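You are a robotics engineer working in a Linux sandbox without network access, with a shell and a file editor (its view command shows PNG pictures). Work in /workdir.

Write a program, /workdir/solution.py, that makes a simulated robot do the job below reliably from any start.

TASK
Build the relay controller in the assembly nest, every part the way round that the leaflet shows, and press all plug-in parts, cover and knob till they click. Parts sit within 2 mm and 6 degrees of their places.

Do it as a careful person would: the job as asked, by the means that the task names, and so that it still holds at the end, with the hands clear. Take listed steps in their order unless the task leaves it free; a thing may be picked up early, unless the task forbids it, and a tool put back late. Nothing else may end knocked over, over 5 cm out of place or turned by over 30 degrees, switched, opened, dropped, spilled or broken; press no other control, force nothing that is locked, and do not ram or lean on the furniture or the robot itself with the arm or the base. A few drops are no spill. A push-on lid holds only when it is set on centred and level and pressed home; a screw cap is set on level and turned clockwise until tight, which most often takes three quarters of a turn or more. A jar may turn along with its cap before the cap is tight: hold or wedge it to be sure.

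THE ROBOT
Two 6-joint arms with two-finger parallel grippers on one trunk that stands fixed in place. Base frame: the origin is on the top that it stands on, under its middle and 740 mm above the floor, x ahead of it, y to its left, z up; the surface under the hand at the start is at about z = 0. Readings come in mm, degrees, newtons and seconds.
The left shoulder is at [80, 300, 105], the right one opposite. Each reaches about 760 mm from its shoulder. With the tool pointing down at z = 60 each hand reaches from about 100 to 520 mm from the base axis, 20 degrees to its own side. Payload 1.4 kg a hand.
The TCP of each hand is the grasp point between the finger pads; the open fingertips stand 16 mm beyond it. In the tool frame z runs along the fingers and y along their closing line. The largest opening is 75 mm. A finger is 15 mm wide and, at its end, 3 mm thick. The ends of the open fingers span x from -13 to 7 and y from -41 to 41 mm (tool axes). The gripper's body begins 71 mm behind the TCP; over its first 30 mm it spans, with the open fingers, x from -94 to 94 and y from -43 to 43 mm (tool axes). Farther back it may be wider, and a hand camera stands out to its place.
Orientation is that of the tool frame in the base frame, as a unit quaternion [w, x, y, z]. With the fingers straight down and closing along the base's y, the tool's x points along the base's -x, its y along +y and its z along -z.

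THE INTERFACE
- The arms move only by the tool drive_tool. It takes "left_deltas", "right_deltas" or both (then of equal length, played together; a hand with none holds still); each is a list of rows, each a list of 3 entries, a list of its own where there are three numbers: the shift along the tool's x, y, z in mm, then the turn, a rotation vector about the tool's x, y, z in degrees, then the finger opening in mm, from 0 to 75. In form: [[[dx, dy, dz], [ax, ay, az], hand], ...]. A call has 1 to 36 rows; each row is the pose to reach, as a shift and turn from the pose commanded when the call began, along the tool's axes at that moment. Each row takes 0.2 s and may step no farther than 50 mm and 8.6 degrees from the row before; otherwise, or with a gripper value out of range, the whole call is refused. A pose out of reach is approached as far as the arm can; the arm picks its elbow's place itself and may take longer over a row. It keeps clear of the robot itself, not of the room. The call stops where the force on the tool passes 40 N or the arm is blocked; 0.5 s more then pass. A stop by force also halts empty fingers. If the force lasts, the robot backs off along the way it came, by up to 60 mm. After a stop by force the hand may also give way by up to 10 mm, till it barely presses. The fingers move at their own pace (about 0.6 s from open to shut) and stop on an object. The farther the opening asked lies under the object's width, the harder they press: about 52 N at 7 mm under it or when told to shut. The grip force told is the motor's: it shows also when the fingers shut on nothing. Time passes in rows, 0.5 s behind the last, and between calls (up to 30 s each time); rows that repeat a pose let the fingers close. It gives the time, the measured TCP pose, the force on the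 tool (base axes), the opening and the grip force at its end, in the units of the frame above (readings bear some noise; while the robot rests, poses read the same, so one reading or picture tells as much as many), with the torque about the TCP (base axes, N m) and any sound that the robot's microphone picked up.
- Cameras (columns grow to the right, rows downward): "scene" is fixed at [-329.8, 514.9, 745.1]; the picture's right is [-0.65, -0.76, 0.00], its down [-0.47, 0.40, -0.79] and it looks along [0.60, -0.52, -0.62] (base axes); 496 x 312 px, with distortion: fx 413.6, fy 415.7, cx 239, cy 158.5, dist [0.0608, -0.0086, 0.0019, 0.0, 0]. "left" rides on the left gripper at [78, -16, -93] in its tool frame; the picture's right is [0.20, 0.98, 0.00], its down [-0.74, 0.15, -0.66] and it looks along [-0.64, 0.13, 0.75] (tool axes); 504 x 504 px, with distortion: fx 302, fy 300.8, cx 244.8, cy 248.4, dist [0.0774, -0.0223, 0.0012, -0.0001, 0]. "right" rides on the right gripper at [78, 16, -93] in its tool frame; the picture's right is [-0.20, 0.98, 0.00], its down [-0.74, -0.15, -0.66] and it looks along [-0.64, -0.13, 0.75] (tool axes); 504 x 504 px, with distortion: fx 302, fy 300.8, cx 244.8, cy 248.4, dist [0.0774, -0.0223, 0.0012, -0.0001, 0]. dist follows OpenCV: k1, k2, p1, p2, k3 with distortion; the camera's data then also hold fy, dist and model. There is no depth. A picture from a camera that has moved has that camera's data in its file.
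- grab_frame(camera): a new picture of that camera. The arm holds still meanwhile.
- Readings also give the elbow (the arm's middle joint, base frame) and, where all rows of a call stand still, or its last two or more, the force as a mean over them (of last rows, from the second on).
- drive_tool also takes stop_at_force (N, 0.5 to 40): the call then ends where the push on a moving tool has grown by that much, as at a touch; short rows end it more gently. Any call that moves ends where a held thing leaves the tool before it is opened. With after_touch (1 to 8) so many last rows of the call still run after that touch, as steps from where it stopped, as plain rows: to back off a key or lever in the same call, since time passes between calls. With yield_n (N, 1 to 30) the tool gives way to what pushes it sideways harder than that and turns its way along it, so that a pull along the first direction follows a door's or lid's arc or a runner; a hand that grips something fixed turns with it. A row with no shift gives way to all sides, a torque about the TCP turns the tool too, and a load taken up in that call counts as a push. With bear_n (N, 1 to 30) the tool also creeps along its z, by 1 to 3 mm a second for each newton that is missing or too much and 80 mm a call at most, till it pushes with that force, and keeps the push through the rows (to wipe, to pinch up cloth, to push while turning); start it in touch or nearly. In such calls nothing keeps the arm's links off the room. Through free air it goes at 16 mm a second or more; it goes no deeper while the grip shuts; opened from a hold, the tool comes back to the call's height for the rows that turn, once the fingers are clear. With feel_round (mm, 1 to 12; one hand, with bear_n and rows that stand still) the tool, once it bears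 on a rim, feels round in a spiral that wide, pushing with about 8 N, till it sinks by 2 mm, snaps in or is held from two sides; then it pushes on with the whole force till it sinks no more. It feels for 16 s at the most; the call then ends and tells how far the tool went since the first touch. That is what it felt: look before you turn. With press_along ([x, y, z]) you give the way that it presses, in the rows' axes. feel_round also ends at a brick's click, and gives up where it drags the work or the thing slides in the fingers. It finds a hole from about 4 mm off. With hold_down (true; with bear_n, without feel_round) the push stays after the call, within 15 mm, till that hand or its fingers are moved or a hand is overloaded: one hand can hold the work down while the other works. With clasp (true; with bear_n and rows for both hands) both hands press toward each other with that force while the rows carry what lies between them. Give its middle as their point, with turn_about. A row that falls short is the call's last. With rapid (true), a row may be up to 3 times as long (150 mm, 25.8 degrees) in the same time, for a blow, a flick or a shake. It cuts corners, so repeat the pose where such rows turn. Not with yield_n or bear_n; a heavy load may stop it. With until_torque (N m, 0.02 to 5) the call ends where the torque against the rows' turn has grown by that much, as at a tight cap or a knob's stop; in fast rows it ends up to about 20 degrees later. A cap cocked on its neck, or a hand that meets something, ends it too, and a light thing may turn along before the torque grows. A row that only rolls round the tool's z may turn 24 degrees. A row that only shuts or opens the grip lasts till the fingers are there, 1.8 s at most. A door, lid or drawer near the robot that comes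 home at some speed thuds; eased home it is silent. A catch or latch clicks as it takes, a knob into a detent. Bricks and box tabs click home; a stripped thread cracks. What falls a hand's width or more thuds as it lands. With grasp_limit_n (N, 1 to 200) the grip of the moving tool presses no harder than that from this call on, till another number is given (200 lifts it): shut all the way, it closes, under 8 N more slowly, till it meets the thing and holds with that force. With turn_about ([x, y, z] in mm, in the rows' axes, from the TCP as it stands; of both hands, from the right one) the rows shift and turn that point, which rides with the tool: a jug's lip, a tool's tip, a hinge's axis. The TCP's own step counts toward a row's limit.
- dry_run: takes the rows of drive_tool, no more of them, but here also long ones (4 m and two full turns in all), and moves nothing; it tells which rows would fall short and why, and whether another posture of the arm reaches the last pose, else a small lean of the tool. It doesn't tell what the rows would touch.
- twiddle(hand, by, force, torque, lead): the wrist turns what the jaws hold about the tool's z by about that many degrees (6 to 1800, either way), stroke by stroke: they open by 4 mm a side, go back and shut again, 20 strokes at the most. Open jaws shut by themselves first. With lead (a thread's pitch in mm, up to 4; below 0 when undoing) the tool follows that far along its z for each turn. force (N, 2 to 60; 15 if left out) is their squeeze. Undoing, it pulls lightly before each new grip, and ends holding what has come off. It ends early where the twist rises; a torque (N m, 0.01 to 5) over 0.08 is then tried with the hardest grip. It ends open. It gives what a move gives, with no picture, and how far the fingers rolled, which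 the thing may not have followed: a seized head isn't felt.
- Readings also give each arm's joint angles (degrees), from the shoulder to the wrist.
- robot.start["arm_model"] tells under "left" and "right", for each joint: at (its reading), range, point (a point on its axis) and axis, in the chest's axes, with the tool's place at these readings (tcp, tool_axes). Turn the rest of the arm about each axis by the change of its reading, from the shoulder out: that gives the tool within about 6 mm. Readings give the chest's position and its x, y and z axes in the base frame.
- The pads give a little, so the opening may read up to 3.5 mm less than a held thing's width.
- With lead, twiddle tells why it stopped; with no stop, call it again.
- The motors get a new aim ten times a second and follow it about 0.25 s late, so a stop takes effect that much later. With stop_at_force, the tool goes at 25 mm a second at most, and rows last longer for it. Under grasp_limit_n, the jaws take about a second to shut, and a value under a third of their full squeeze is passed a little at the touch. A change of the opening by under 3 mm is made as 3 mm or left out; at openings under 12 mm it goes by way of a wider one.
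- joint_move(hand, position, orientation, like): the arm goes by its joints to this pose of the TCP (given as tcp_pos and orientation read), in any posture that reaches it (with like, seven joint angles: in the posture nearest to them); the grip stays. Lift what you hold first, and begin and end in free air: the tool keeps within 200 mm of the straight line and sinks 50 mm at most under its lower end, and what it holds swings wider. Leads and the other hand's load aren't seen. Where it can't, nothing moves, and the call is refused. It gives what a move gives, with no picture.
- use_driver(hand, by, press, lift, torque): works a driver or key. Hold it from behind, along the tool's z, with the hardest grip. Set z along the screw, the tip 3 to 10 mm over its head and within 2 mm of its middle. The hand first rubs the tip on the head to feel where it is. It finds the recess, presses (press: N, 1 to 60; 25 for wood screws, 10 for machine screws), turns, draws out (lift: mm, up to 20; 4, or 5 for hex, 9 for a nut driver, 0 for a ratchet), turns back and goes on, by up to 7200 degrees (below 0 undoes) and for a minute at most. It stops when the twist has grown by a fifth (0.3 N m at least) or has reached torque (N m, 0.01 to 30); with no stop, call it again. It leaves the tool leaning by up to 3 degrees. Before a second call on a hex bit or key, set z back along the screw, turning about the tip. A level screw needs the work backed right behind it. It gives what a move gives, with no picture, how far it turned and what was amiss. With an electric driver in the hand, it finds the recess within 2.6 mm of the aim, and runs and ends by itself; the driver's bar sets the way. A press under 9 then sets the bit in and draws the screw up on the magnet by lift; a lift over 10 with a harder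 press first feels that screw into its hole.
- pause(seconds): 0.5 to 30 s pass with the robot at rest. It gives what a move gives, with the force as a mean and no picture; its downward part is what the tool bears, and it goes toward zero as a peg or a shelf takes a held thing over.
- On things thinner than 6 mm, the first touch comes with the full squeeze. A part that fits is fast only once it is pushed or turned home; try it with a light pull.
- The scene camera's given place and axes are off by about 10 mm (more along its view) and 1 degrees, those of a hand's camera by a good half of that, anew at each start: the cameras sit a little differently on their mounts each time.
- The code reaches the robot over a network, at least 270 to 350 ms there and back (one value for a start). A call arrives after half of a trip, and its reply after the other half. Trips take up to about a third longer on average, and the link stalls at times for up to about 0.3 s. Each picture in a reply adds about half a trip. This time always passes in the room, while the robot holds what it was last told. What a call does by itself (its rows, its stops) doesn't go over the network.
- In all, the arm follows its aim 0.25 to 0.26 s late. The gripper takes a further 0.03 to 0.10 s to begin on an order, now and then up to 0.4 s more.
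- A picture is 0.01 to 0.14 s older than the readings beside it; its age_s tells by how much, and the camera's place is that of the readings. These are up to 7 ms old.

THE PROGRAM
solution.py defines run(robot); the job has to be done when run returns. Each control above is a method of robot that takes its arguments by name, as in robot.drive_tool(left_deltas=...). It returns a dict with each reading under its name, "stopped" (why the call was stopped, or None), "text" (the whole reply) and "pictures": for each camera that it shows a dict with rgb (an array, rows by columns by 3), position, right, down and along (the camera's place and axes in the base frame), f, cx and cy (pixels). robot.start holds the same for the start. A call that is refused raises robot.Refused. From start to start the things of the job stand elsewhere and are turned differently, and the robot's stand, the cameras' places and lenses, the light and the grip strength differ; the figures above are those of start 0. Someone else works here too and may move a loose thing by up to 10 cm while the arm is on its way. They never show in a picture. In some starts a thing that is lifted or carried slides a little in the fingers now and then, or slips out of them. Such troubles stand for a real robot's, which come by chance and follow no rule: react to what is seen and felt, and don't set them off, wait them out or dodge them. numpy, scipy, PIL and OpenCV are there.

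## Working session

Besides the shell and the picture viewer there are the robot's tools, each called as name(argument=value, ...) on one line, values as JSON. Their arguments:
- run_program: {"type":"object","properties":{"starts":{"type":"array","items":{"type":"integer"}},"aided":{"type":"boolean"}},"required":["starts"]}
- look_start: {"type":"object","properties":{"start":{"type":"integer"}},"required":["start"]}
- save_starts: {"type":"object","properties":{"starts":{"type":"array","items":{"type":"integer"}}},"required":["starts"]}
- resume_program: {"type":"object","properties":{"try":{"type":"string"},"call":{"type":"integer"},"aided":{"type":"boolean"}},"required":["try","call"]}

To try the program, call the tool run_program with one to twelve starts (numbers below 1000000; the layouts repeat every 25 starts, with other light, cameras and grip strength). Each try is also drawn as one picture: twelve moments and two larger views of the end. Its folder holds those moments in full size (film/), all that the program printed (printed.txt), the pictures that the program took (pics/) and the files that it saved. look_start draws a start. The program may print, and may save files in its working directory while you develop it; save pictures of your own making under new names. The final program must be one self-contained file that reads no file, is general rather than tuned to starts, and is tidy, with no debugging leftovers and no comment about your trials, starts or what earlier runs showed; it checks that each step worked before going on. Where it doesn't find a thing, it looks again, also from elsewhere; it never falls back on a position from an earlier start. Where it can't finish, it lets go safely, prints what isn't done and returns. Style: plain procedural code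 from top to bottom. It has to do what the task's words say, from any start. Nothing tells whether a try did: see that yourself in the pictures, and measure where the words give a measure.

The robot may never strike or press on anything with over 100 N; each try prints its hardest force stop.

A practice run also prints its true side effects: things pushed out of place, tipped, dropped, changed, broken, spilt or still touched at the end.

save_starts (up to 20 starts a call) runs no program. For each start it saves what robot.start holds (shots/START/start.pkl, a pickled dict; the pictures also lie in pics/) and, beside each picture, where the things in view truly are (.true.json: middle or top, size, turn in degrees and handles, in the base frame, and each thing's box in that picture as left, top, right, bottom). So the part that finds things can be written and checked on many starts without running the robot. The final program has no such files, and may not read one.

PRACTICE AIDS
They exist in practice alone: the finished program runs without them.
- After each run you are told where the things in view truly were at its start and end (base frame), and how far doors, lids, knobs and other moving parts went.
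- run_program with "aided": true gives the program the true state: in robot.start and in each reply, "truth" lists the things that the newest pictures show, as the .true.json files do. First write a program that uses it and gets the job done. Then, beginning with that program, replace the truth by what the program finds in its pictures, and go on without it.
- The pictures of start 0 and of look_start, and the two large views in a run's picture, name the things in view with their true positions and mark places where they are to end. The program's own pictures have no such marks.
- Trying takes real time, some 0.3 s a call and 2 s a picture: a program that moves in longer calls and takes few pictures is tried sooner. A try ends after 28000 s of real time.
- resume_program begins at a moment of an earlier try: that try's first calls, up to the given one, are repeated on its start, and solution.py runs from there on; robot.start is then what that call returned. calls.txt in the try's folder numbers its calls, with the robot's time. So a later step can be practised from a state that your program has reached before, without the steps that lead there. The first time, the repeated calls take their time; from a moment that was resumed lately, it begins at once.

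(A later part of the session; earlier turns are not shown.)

```bash
cd /workdir; ls; ls dev; wc -l dev/*.py
```

```text
dev
pics
runs
shots
solution.py
start0
v
Wb.pkl
__pycache__
big.pkl
board.pkl
board2.pkl
cal.py
finger.pkl
finger2.pkl
h.py
kin.py
m_big.py
m_board.py
m_board2.py
m_finger.py
m_nest.py
m_small.py
mont.py
nest.pkl
nest2.pkl
obs9.pkl
obsall.pkl
small.pkl
small2.pkl
vis0.py
zoom.py
   27 dev/cal.py
   55 dev/h.py
   58 dev/kin.py
   34 dev/m_big.py
   22 dev/m_board.py
   37 dev/m_board2.py
   39 dev/m_finger.py
   15 dev/m_nest.py
   58 dev/m_small.py
   18 dev/mont.py
  203 dev/vis0.py
   28 dev/zoom.py
  594 total
```

```bash
cd /workdir/dev; cat kin.py; cat h.py; cat zoom.py
```

```text
import numpy as np
from scipy.spatial.transform import Rotation as Rot
def rx(a):
    c,s=np.cos(a),np.sin(a); return np.array([[1,0,0],[0,c,-s],[0,s,c]])
def ry(a):
    c,s=np.cos(a),np.sin(a); return np.array([[c,0,s],[0,1,0],[-s,0,c]])
def rz(a):
    c,s=np.cos(a),np.sin(a); return np.array([[c,-s,0],[s,c,0],[0,0,1]])
def pose(R=None,p=(0,0,0)):
    T=np.eye(4)
    if R is not None: T[:3,:3]=R
    T[:3,3]=p; return T
def inv(T):
    return pose(T[:3,:3].T,-T[:3,:3].T@T[:3,3])
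SIDE={'left':1,'right':-1}
PAR=np.array([20,105,264,-60,245,74,44.0,166.3])
LO=np.radians([-148,-88,2,-88,2,-118]); HI=np.radians([173,118,175,88,178,118])
def fk(hand,q,par=None,links=False):
    a,h,l1,fx,fz,l3,tx,tz=PAR if par is None else par
    s=SIDE[hand]
    R=rz(-s*q[0]); p0=np.array([60,300*s,h])+R@[a,0,0]
    R=R@ry(q[1]); p1=p0+R@[0,0,l1]
    R=R@ry(q[2]); p2=p1+R@[fx,0,fz]
    R=R@ry(q[3]); p3=p2+R@[0,0,l3]
    R=R@rx(-s*(q[4]-np.pi/2))@rz(-s*q[5])
    T=pose(R,p3+R@[tx,0,tz])
    return (T,[p0,p1,p2,p3]) if links else T
def ik(hand,T):
    a,h,l1,fx,fz,l3,tx,tz=PAR; s=SIDE[hand]
    R=T[:3,:3]; w=T[:3,3]-R@[tx,0,tz]-[60,300*s,h]
    az=np.arctan2(w[1],w[0]); M=rz(-az)@R
    tot=np.arctan2(M[0,2],M[2,2]); b=np.arcsin(np.clip(-M[1,2],-1,1)); c=np.arctan2(M[1,0],M[1,1])
    r=np.hypot(w[0],w[1])-a-l3*np.sin(tot); z=w[2]-l3*np.cos(tot)
    l2=np.hypot(fx,fz); k=(r*r+z*z-l1*l1-l2*l2)/(2*l1*l2)
    if abs(k)>1: return None
    e=np.arccos(k); q2=np.arctan2(r,z)-np.arctan2(l2*np.sin(e),l1+l2*np.cos(e)); q3=e-np.arctan2(fx,fz)
    q4=(tot-q2-q3+np.pi)%(2*np.pi)-np.pi
    return np.array([-s*az,q2,q3,q4,np.pi/2-s*b,-s*c])
def margin(q):
    return -1 if q is None else np.degrees(min((q-LO).min(),(HI-q).min()))
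def tcp(r,hand):
    w,x,y,z=r[hand+'_orientation']
    return pose(Rot.from_quat([x,y,z,w]).as_matrix(),r[hand+'_tcp_pos'])
def joints(r,hand):
    return np.radians(np.delete(np.array(r[hand+'_joint angles'],float),2))
def campose(p):
    R=np.stack([p['right'],p['down'],p['along']],1); u,_,vt=np.linalg.svd(R)
    return pose(u@vt,p['position'])
def quat(T):
    x,y,z,w=Rot.from_matrix(T[:3,:3]).as_quat(); return [float(w),float(x),float(y),float(z)]
def rv(R): return np.degrees(Rot.from_matrix(R[:3,:3]).as_rotvec())
def _mount(s):
    R=np.array([[0.2027*s,-0.7387,-0.6428],[0.9792,0.1529*s,0.1330*s],[0,-0.6564,0.7544]]); u,_,vt=np.linalg.svd(R)
    return pose(u@vt,[77.5,-16*s,-92.8])
MOUNT={'left':_mount(1),'right':_mount(-1)}
def tool(p,yaw=0,pitch=0,roll=0):
    """tool pose: heading yaw, pitched forward by pitch, rolled about own z (deg)"""
    return pose(rz(np.radians(yaw))@ry(np.pi-np.radians(pitch))@rz(np.radians(roll)),p)
import pickle,time,numpy as np
from kin import *
np.set_printoptions(precision=2,suppress=True,linewidth=200)
class H:
    def __init__(s,robot):
        s.r=robot; s.log=[('start',{},robot.start)]; s.last=robot.start; s.cmd={h:tcp(robot.start,h) for h in SIDE}; s.open={h:75 for h in SIDE}
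    def call(s,name,**k):
        t=time.time()
        try: r=getattr(s.r,name)(**k)
        except s.r.Refused as e:
            print('REFUSED',name,e); return None
        s.log.append((name,k,r))
        if 'left_tcp_pos' in r: s.last=r
        s.dt=time.time()-t
        return r
    def jm(s,hand,T,quiet=False):
        q=ik(hand,T)
        if margin(q)<1: print('no ik',hand,T[:3,3],None if q is None else np.degrees(q)); return None
        r=s.call('joint_move',hand=hand,position=[float(x) for x in T[:3,3]],orientation=quat(T),like=[float(x) for x in np.insert(np.degrees(q),2,0)])
        if r is None: return r
        s.cmd[hand]=T
        if not quiet: s.rep(hand,'jm')
        return r
    def rep(s,hand,tag=''):
        r=s.last; T=s.cmd[hand]; M=tcp(r,hand); q=ik(hand,T)
        print(tag,len(s.log)-1,hand,'t',r['t'],'real %.1f'%s.dt,'cmd',T[:3,3],'err',M[:3,3]-T[:3,3],rv(M@inv(T)),'dq',None if q is None else np.degrees(joints(r,hand)-q),'F',r[hand+'_contact_force'],'gap',r[hand+'_finger_gap'],r['stopped'] or '',list(r.get('pictures') or []))
    def pic(s,cam):
        r=s.call('grab_frame',camera=cam); print('pic',len(s.log)-1,cam,'real %.1f'%s.dt); return r['pictures'][cam]
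    def rows(s,hand,Ts,op=None):
        C=inv(s.cmd[hand]); op=s.open[hand] if op is None else op
        return [[[float(x) for x in (C@T)[:3,3]],[float(x) for x in rv(C@T)],float(op)] for T in Ts]
    def line(s,hand,T,op=None,step=30,ang=7,hold=0,**k):
        A=s.cmd[hand]; w=rv(inv(A)@T)
        n=int(max(1,np.ceil(np.linalg.norm(T[:3,3]-A[:3,3])/step),np.ceil(np.linalg.norm(w)/ang)))
        Ts=[pose(A[:3,:3]@Rot.from_rotvec(np.radians(w)*(i+1)/n).as_matrix(),A[:3,3]+(T[:3,3]-A[:3,3])*(i+1)/n) for i in range(n)]+[T]*hold
        r=s.call('drive_tool',**{hand+'_deltas':s.rows(hand,Ts,op)},**k)
        if r is None: return r
        s.cmd[hand]=T
        if op is not None: s.open[hand]=op
        s.rep(hand,'ln'); return r
    def save(s,name='log.pkl'):
        pickle.dump(s.log,open(name,'wb'))
def view(hand,target,dist,az,el,px=(245,130),minz=25,prefer=None):
    """tool pose whose camera sees target at pixel px from azimuth az/elevation el (direction target->camera)"""
    d=np.array([(px[0]-244.8)/302,(px[1]-248.4)/301,1.0]); d/=np.linalg.norm(d)
    az,el=np.radians([az,el]); u=-np.array([np.cos(el)*np.cos(az),np.cos(el)*np.sin(az),np.sin(el)])
    R0=Rot.align_vectors([u],[d])[0].as_matrix(); best=None
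    for a in np.radians(np.arange(0,360,5)):
        T=pose(Rot.from_rotvec(u*a).as_matrix()@R0,np.array(target)-u*dist)@inv(MOUNT[hand])
        q=ik(hand,T); m=margin(q)
        pts=np.array([[x,y,z,1] for x,z in((-13,16),(7,16),(-94,-71),(94,-93),(-94,-101),(-100,-200)) for y in(-43,43)])@T.T
        if m<3 or pts[:,2].min()<minz or (prefer and not prefer(pts)): continue
        s=min(m,15)-20*T[2,2]
        if best is None or s>best[0]: best=(s,T)
    return None if best is None else best[1]
import sys,cv2,numpy as np
def zoom(img,box,s=5,gamma=1.0,grid=10):
    x0,y0,x1,y1=box
    M=np.array([[1/s,0,x0-0.5+0.5/s],[0,1/s,y0-0.5+0.5/s]])
    im=cv2.warpAffine(img,M,(int((x1-x0)*s),int((y1-y0)*s)),flags=cv2.INTER_CUBIC|cv2.WARP_INVERSE_MAP)
    im=(255*(im/255.0)**gamma).astype(np.uint8)
    if grid:
        for x in range(-(-x0//grid)*grid,x1,grid):
            X=int((x-x0+0.5)*s); cv2.line(im,(X,0),(X,6),(255,0,255),1)
            if x%(2*grid)==0: cv2.putText(im,str(x),(X-12,18),0,0.4,(255,0,255),1)
        for y in range(-(-y0//grid)*grid,y1,grid):
            Y=int((y-y0+0.5)*s); cv2.line(im,(0,Y),(6,Y),(255,0,255),1)
            if y%(2*grid)==0: cv2.putText(im,str(y),(8,Y+4),0,0.4,(255,0,255),1)
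    return im
def tile(ims,cols,out='/workdir/v/a.png'):
    h=max(i.shape[0] for i in ims); w=max(i.shape[1] for i in ims); cols=min(cols,len(ims))
    W=np.zeros((h*((len(ims)+cols-1)//cols),w*cols,3),np.uint8)
    for k,i in enumerate(ims): W[(k//cols)*h:(k//cols)*h+i.shape[0],(k%cols)*w:(k%cols)*w+i.shape[1]]=i
    cv2.imwrite(out,W[:,:,::-1])
def log(run):
    import pickle,glob
    return pickle.load(open(glob.glob(f'/workdir/runs/{run:03d}_*/log.pkl')[0],'rb'))
def pics(run):
    out={}
    for i,(n,k,r) in enumerate(log(run)):
        if 'left_tcp_pos' in r: last=r
        if n=='grab_frame': out[i]=dict(r['pictures'][k['camera']],hand=k['camera'],reply=last,truth=r.get('truth'))
    return out
```

```bash
cd /workdir/dev; cat vis0.py
```

```text
import numpy as np, cv2
from scipy.spatial import ConvexHull
from kin import *
def hull(points,colour):
    points=np.array(points,float); h=ConvexHull(points)
    planes,face=np.unique(np.round(h.equations,5)+0.0,axis=0,return_inverse=True)
    edges={tuple(sorted(np.delete(tri,k))) for i,tri in enumerate(h.simplices) for k in range(3) if face[i]!=face[h.neighbors[i,k]]}
    return dict(points=points,planes=planes,edges=sorted(edges),colour=colour)
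def boxp(x0,x1,y0,y1,z0,z1): return [(x,y,z) for x in(x0,x1) for y in(y0,y1) for z in(z0,z1)]
def cylp(x,y,r,z0,z1,n=20): return [(x+r*np.cos(a),y+r*np.sin(a),z) for a in np.arange(n)*2*np.pi/n for z in(z0,z1)]
def model(spec,step=1.0):
    S=[hull(p,c) for p,c in spec]
    V=np.vstack([s['points'] for s in S]); off=np.cumsum([0]+[len(s['points']) for s in S])
    ia,ib,fr,ed=[],[],[],[]; e=0
    for s,o in zip(S,off):
        for a,b in s['edges']:
            n=max(1,int(np.linalg.norm(V[o+a]-V[o+b])/step)); ia+=[o+a]*n; ib+=[o+b]*n; fr+=list((np.arange(n)+.5)/n); ed+=[e]*n; e+=1
    ia,ib,fr=np.array(ia),np.array(ib),np.array(fr)[:,None]
    t=V[ib]-V[ia]; L=np.linalg.norm(t,axis=1,keepdims=True)
    return dict(V=V,ia=ia,ib=ib,fr=fr,edge=np.array(ed),P=V[ia]+t*fr,tan=t/L,end=(np.minimum(fr,1-fr)*L)[:,0],
        planes=np.vstack([s['planes'] for s in S]),solid=np.concatenate([[i]*len(s['planes']) for i,s in enumerate(S)]),
        colour=np.array([s['colour'] for s in S],float))
def xf(T,P): return P@T[:3,:3].T+T[:3,3]
def project(pic,P):
    x,y=P[...,0]/P[...,2],P[...,1]/P[...,2]; k1,k2,p1,p2=pic['dist'][:4]; r=np.minimum(x*x+y*y,2.0); g=1+k1*r+k2*r*r
    return np.stack([pic['f']*(x*g+2*p1*x*y+p2*(r+2*x*x))+pic['cx'],pic['fy']*(y*g+p1*(r+2*y*y)+2*p2*x*y)+pic['cy']],-1)
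def rays(pic,px):
    K=np.array([[pic['f'],0,pic['cx']],[0,pic['fy'],pic['cy']],[0,0,1]])
    u=cv2.undistortPoints(np.array(px,float).reshape(-1,1,2),K,np.array(pic['dist'],float))[:,0]
    return np.c_[u,np.ones(len(u))]
def cast(scene,D):
    """scene: [(model, camera<-model)], D: rays with z=1.  gives depth, colour, normal(cam), owner"""
    n=len(D); best=np.full(n,1e-6,np.float32); col=np.full((n,3),-1.0); nor=np.zeros((n,3)); own=np.full(n,-1)
    for k,(m,T) in enumerate(scene):
        N=m['planes'][:,:3]@T[:3,:3].T; b=N@T[:3,3]-m['planes'][:,3]
        G=(N/b[:,None]).astype(np.float32); fr=b<0
        sf,sb=m['solid'][fr],m['solid'][~fr]
        F=G[fr]@D.T.astype(np.float32); B=G[~fr]@D.T.astype(np.float32)
        ids,st=np.unique(sf,return_index=True)
        en=np.minimum.reduceat(F,st); ex=np.maximum.reduceat(B,np.unique(sb,return_index=True)[1])[ids]
        en[en<ex]=0; w=en.argmax(0); s=en[w,np.arange(n)]; hit=s>best
        best[hit]=s[hit]; own[hit]=k; col[hit]=m['colour'][ids[w[hit]]]
        nor[hit]=N[fr][np.where(sf[:,None]==ids[w[hit]],F[:,hit],9).argmin(0)]
    return 1/best,col,nor,own
def samples(pic,scene,k,gap=3.0):
    m,T=scene[k]; P=xf(T,m['P']); t=m['tan']@T[:3,:3].T
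    z=np.maximum(P[:,2],1); u=P[:,:2]/z[:,None]; d=(t[:,:2]-u*t[:,2:])/z[:,None]*pic['f']; L=np.linalg.norm(d,axis=1)
    px=project(pic,P); h,w=pic['rgb'].shape[:2]
    cum=np.cumsum(L*np.linalg.norm(np.diff(m['P'],axis=0,prepend=m['P'][:1]),axis=1).clip(0,2))//gap
    ok=(P[:,2]>20)&(px>4).all(1)&(px[:,0]<w-5)&(px[:,1]<h-5)&(m['end']*L>0.9)&(np.diff(cum,prepend=-1)>0)
    if 'use' in m: ok&=m['use']
    i=np.flatnonzero(ok)
    if len(i)==0: return None
    i=i[cast(scene,np.c_[u[i],np.ones(len(i))])[0]>P[i,2]-0.25]
    if len(i)==0: return None
    n=np.c_[-d[i,1],d[i,0]]/L[i,None]
    za,ca,na,oa=cast(scene,np.c_[u[i]-n*.4/pic['f'],np.ones(len(i))]); zb,cb,nb,ob=cast(scene,np.c_[u[i]+n*.4/pic['f'],np.ones(len(i))])
    hue=np.abs(ca-cb).max(1)>1; crease=(na*nb).sum(1)<0.85; jump=np.abs(za-zb)>2.5
    far=np.where(hue,1.4,3.0)[:,None]/pic['f']
    alone=(np.abs(cast(scene,np.c_[u[i]-n*far,np.ones(len(i))])[1]-ca).max(1)<1)&(np.abs(cast(scene,np.c_[u[i]+n*far,np.ones(len(i))])[1]-cb).max(1)<1)
    ok=(hue|crease|jump)&((oa==k)|(ob==k))&alone
    i=i[ok]; n=n[ok]
    q=project(pic,P[i]+t[i]*0.1)-px[i]; q/=np.linalg.norm(q,axis=1,keepdims=True)
    return dict(i=i,px=px[i],n=np.c_[-q[:,1],q[:,0]],ca=ca[ok],cb=cb[ok],na=na[ok],nb=nb[ok],hue=hue[ok],own=np.c_[oa,ob][ok])
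def measure(pic,S,R,ground=(105,150,135)):
    if 'img' not in pic: pic['img']=pic['rgb'].astype(np.float32)
    s=np.arange(-R-1,R+1.01,.5); t=np.c_[S['n'][:,1],-S['n'][:,0]]
    prof=0
    for a in(-1,0,1):
        xy=(S['px'][:,None]+S['n'][:,None]*s[None,:,None]+t[:,None]*a).astype(np.float32)
        prof=prof+cv2.remap(pic['img'],xy[...,0],xy[...,1],cv2.INTER_CUBIC,borderMode=cv2.BORDER_REPLICATE)/3
    g=(prof[:,3:]+prof[:,2:-1]-prof[:,1:-2]-prof[:,:-3])/2; s=(s[3:]+s[:-3])/2
    ca=np.where(S['ca']<0,ground,S['ca']); cb=np.where(S['cb']<0,ground,S['cb']); e=cb-ca
    e=e/np.maximum(np.linalg.norm(e,axis=1,keepdims=True),1e-6)
    sc=np.where(S['hue'][:,None],(g*e[:,None]).sum(2),np.linalg.norm(g,axis=2))
    mid=sc[:,1:-1]; pk=np.where((mid>sc[:,:-2])&(mid>=sc[:,2:])&(mid>2),mid,0)
    j=np.argsort(-pk,1)[:,:4]; r=np.arange(len(j))[:,None]
    a,b,c=sc[r,j],sc[r,j+1],sc[r,j+2]
    S['off']=s[j+1]+.5*np.clip(.5*(a-c)/np.minimum(a-2*b+c,-1e-6),-.5,.5); S['str']=pk[r,j]
    return S
def assign(S,pred,sig):
    top=S['str'].max(1,keepdims=True)+1e-6
    w=(S['str']/top)*S['str']/(S['str']+8)*np.exp(-.5*((S['off']-pred[:,None])/sig)**2)
    tot=w.sum(1); tgt=(w*S['off']).sum(1)/(tot+1e-12)
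    return tgt,tot/(tot+0.1)*np.where(S['hue'],1,.5)
def twist(x): return pose(Rot.from_rotvec(x[3:]).as_matrix(),x[:3])
def jac(pic,S,m,T):
    P=m['P'][S['i']]; C=xf(T,P); n=S['n']
    g=np.c_[n,-(n*C[:,:2]).sum(1)/C[:,2]]*pic['f']/C[:,2:]; g=g@T[:3,:3]
    return np.c_[g,np.cross(P,g)]
def fit(pic,m,T,others=(),sigs=(6,3,1.5,.8),prior=(20,.2)):
    W=np.diag([prior[0]**-2]*3+[prior[1]**-2]*3)
    for sg in sigs:
        S=samples(pic,[(m,T)]+list(others),0)
        if S is None or len(S['i'])<8: return T,0
        measure(pic,S,int(2.5*sg+1)); J=jac(pic,S,m,T); x=np.zeros(6)
        for s in np.linspace(sg,sg*.55,6):
            tg,w=assign(S,J@x,s); w=w/(s*s*4)
            x=np.linalg.solve(J.T@(J*w[:,None])+W,J.T@(w*tg))
        T=T@twist(x)
    tg,w=assign(S,J@x,.5)
    return T,w[S['hue']].mean()
def overlay(pic,scene,box=None,s=4,gamma=.7,ks=None,pad=8):
    from zoom import zoom
    SS=[samples(pic,scene,k,1.5) for k in (ks or range(len(scene)))]; SS=[S for S in SS if S is not None]
    if box is None:
        p=np.vstack([S['px'] for S in SS]); box=np.r_[p.min(0)-pad,p.max(0)+pad].astype(int)
        if s>50: s=s/max(box[2]-box[0],box[3]-box[1])
    im=zoom(pic['rgb'],[int(b) for b in box],s,gamma)
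    for S in SS:
        for p,h in zip((S['px']-box[:2]+.5)*s-.5,S['hue']): cv2.circle(im,(int(p[0]*16),int(p[1]*16)),12,(255,0,255) if h else (0,255,255),-1,cv2.LINE_AA,4)
    return im
def bundle(fn,par,free,views,sigs=(3,2,1.2,.8,.6),psig=3.0,verbose=True):
    """views: [dict(pic,T,others)] ; refines poses and free params"""
    par=dict(par); p0=dict(par)
    for sg in sigs:
        m=model(fn(par)); dV=[]
        for f in free:
            q=dict(par); q[f]+=.01; dV.append((np.vstack([np.array(p,float) for p,c in fn(q)])-m['V'])/.01)
        dV=np.array(dV); nf=len(free); L=[]
        for v in views:
            S=samples(v['pic'],[(m,v['T'])]+v.get('others',[]),0,2); measure(v['pic'],S,int(2.5*sg+1)); J=jac(v['pic'],S,m,v['T']); i=S['i']
            dP=dV[:,m['ia'][i]]*(1-m['fr'][i])+dV[:,m['ib'][i]]*m['fr'][i]
            L.append((S,np.c_[(dP*J[None,:,:3]).sum(2).T,J]))
        n=nf+6*len(views); x=np.zeros(n)
        for s in np.linspace(sg,sg*.6,6):
            A=np.diag([psig**-2]*nf+[1e-3,1e-3,1e-3,25,25,25]*len(views)); b=np.zeros(n); b[:nf]=[(p0[f]-par[f])/psig**2 for f in free]; q=[]
            for k,(S,J) in enumerate(L):
                ix=np.r_[0:nf,nf+6*k:nf+6*k+6]; tg,w=assign(S,J@x[ix],s); q.append((w[S['hue']].mean(),np.sqrt((w*(tg-J@x[ix])**2).sum()/w.sum()))); w=w/(s*s*4)
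                A[np.ix_(ix,ix)]+=J.T@(J*w[:,None]); b[ix]+=J.T@(w*tg)
            x=np.linalg.solve(A,b)
        for j,f in enumerate(free): par[f]+=x[j]
        for k,v in enumerate(views): v['T']=v['T']@twist(x[nf+6*k:nf+6*k+6])
    sd=np.sqrt(np.diag(np.linalg.inv(A)))
    if verbose:
        print(' '.join(f'{f}={par[f]:.2f}({sd[j]:.2f})' for j,f in enumerate(free))); print('q',np.round(np.array(q).T,2).tolist())
    return par
def pnp(pic,P,px):
    ok,r,t=cv2.solvePnP(np.array(P,float),rays(pic,px)[:,:2].copy(),np.eye(3),None,flags=cv2.SOLVEPNP_SQPNP)
    return pose(cv2.Rodrigues(r)[0],t[:,0])
def onplane(pic,px,z=0,C=None):
    C=campose(pic) if C is None else C; d=rays(pic,px)@C[:3,:3].T
    return C[:3,3]+d*((z-C[2,3])/d[:,2:])
def multi(pic,m,T0,n=25,dp=12,dr=2,sigs=(8,5,3,1.5,.8),seed=0,others=()):
    rg=np.random.default_rng(seed); best=(T0,-1)
    for k in range(n):
        T=T0@twist(np.r_[rg.normal(0,dp,3),np.radians(rg.normal(0,dr,3))]*(k>0))
        r=fit(pic,m,T,others,sigs)
        if r[1]>best[1]: best=r
    return best
CAL7={'left':[-0.35,1.49,-2.43,3.74,1.73,-0.53,6.02,-8.12,-7.12,-0.35,-0.16,-0.26],'right':[0.05,0.85,-1.22,2.08,1.7,-0.4,10.37,-4.22,10.69,-0.08,0.13,-0.2]}
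def cam7(pic):
    h=pic['hand']; x=np.array(CAL7[h]); q=ik(h,campose(pic)@inv(MOUNT[h]))
    return fk(h,q+np.radians(x[:6]))@MOUNT[h]@twist(np.r_[x[6:9],np.radians(x[9:12])])
def triang(obs):
    A=np.zeros((3,3)); b=np.zeros(3)
    for pic,C,px in obs:
        d=C[:3,:3]@rays(pic,[px])[0]; d/=np.linalg.norm(d); M=np.eye(3)-np.outer(d,d); A+=M; b+=M@C[:3,3]
    return np.linalg.solve(A,b)
def ortho(views,box,plane,s=10,gamma=.5,gain=1,axis=2,grid=5):
    x0,x1,y0,y1=box; X,Y=np.meshgrid(np.arange(x0,x1,1/s)+.5/s,np.arange(y1,y0,-1/s)-.5/s); c=[X,Y]; c.insert(axis,X*0+plane); P=np.stack(c,-1); acc=0; n=0
    for pic,T in views:
        u=project(pic,xf(T,P)).astype(np.float32); ok=((u>1)&(u<502)).all(-1)[...,None]
        acc=acc+ok*cv2.remap(pic['rgb'].astype(np.float32),u[...,0],u[...,1],cv2.INTER_CUBIC); n=n+ok
    im=(255*np.clip(gain*acc/np.maximum(n,1)/255,0,1)**gamma).astype(np.uint8)
    for x in range(-(-x0//grid)*grid,x1,grid):
        cv2.line(im,(int((x-x0)*s),0),(int((x-x0)*s),7),(255,0,255)); 
        if x%(2*grid)==0: cv2.putText(im,str(x),(int((x-x0)*s)-12,20),0,.4,(255,0,255))
    for y in range(-(-y0//grid)*grid,y1,grid):
        cv2.line(im,(0,int((y1-y)*s)),(7,int((y1-y)*s)),(255,0,255))
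        if y%(2*grid)==0: cv2.putText(im,str(y),(9,int((y1-y)*s)+4),0,.4,(255,0,255))
    return im
def bundle2(fn,par,free,views,poses,sigs=(3,2,1.2,.8,.6),psig=3.0,verbose=True,ground=(105,150,135),onlyhue=False,use=None):
    """views: [dict(pic,key,arg)] ; poses[key]=camera<-model, shared between views; fn(par,arg)"""
    par=dict(par); p0=dict(par); keys=list(poses); nf=len(free)
    for sg in sigs:
        L=[]; cache={}
        for v in views:
            a=v.get('arg')
            if a not in cache:
                m=model(fn(par,a)); dV=[]
                for f in free:
                    q=dict(par); q[f]+=.01; dV.append((np.vstack([np.array(p,float) for p,c in fn(q,a)])-m['V'])/.01)
                if use: m['use']=use(m['P'])
                cache[a]=m,np.array(dV).reshape(nf,len(m['V']),3)
            m,dV=cache[a]; T=poses[v['key']]
            S=samples(v['pic'],[(m,T)]+v.get('others',[]),0,2); measure(v['pic'],S,int(2.5*sg+1),ground); J=jac(v['pic'],S,m,T); i=S['i']
            if onlyhue: S['str']=S['str']*S['hue'][:,None]
            dP=dV[:,m['ia'][i]]*(1-m['fr'][i])+dV[:,m['ib'][i]]*m['fr'][i]
            L.append((S,np.c_[(dP*J[None,:,:3]).sum(2).T,J],keys.index(v['key'])))
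        n=nf+6*len(keys); x=np.zeros(n)
        for s in np.linspace(sg,sg*.6,6):
            A=np.diag([psig**-2]*nf+[1e-3,1e-3,1e-3,25,25,25]*len(keys)); b=np.zeros(n); b[:nf]=[(p0[f]-par[f])/psig**2 for f in free]; q=[]
            for S,J,k in L:
                ix=np.r_[0:nf,nf+6*k:nf+6*k+6]; tg,w=assign(S,J@x[ix],s); q.append((w[S['hue']].mean(),np.sqrt((w*(tg-J@x[ix])**2).sum()/w.sum()))); w=w/(s*s*4)
                A[np.ix_(ix,ix)]+=J.T@(J*w[:,None]); b[ix]+=J.T@(w*tg)
            x=np.linalg.solve(A,b)
        for j,f in enumerate(free): par[f]+=x[j]
        for k,key in enumerate(keys): poses[key]=poses[key]@twist(x[nf+6*k:nf+6*k+6])
    sd=np.sqrt(np.diag(np.linalg.inv(A)))
    if verbose:
        print(' '.join(f'{f}={par[f]:.2f}({sd[j]:.2f})' for j,f in enumerate(free))); print('q',np.round(np.array(q).T,2).tolist())
    return par
```

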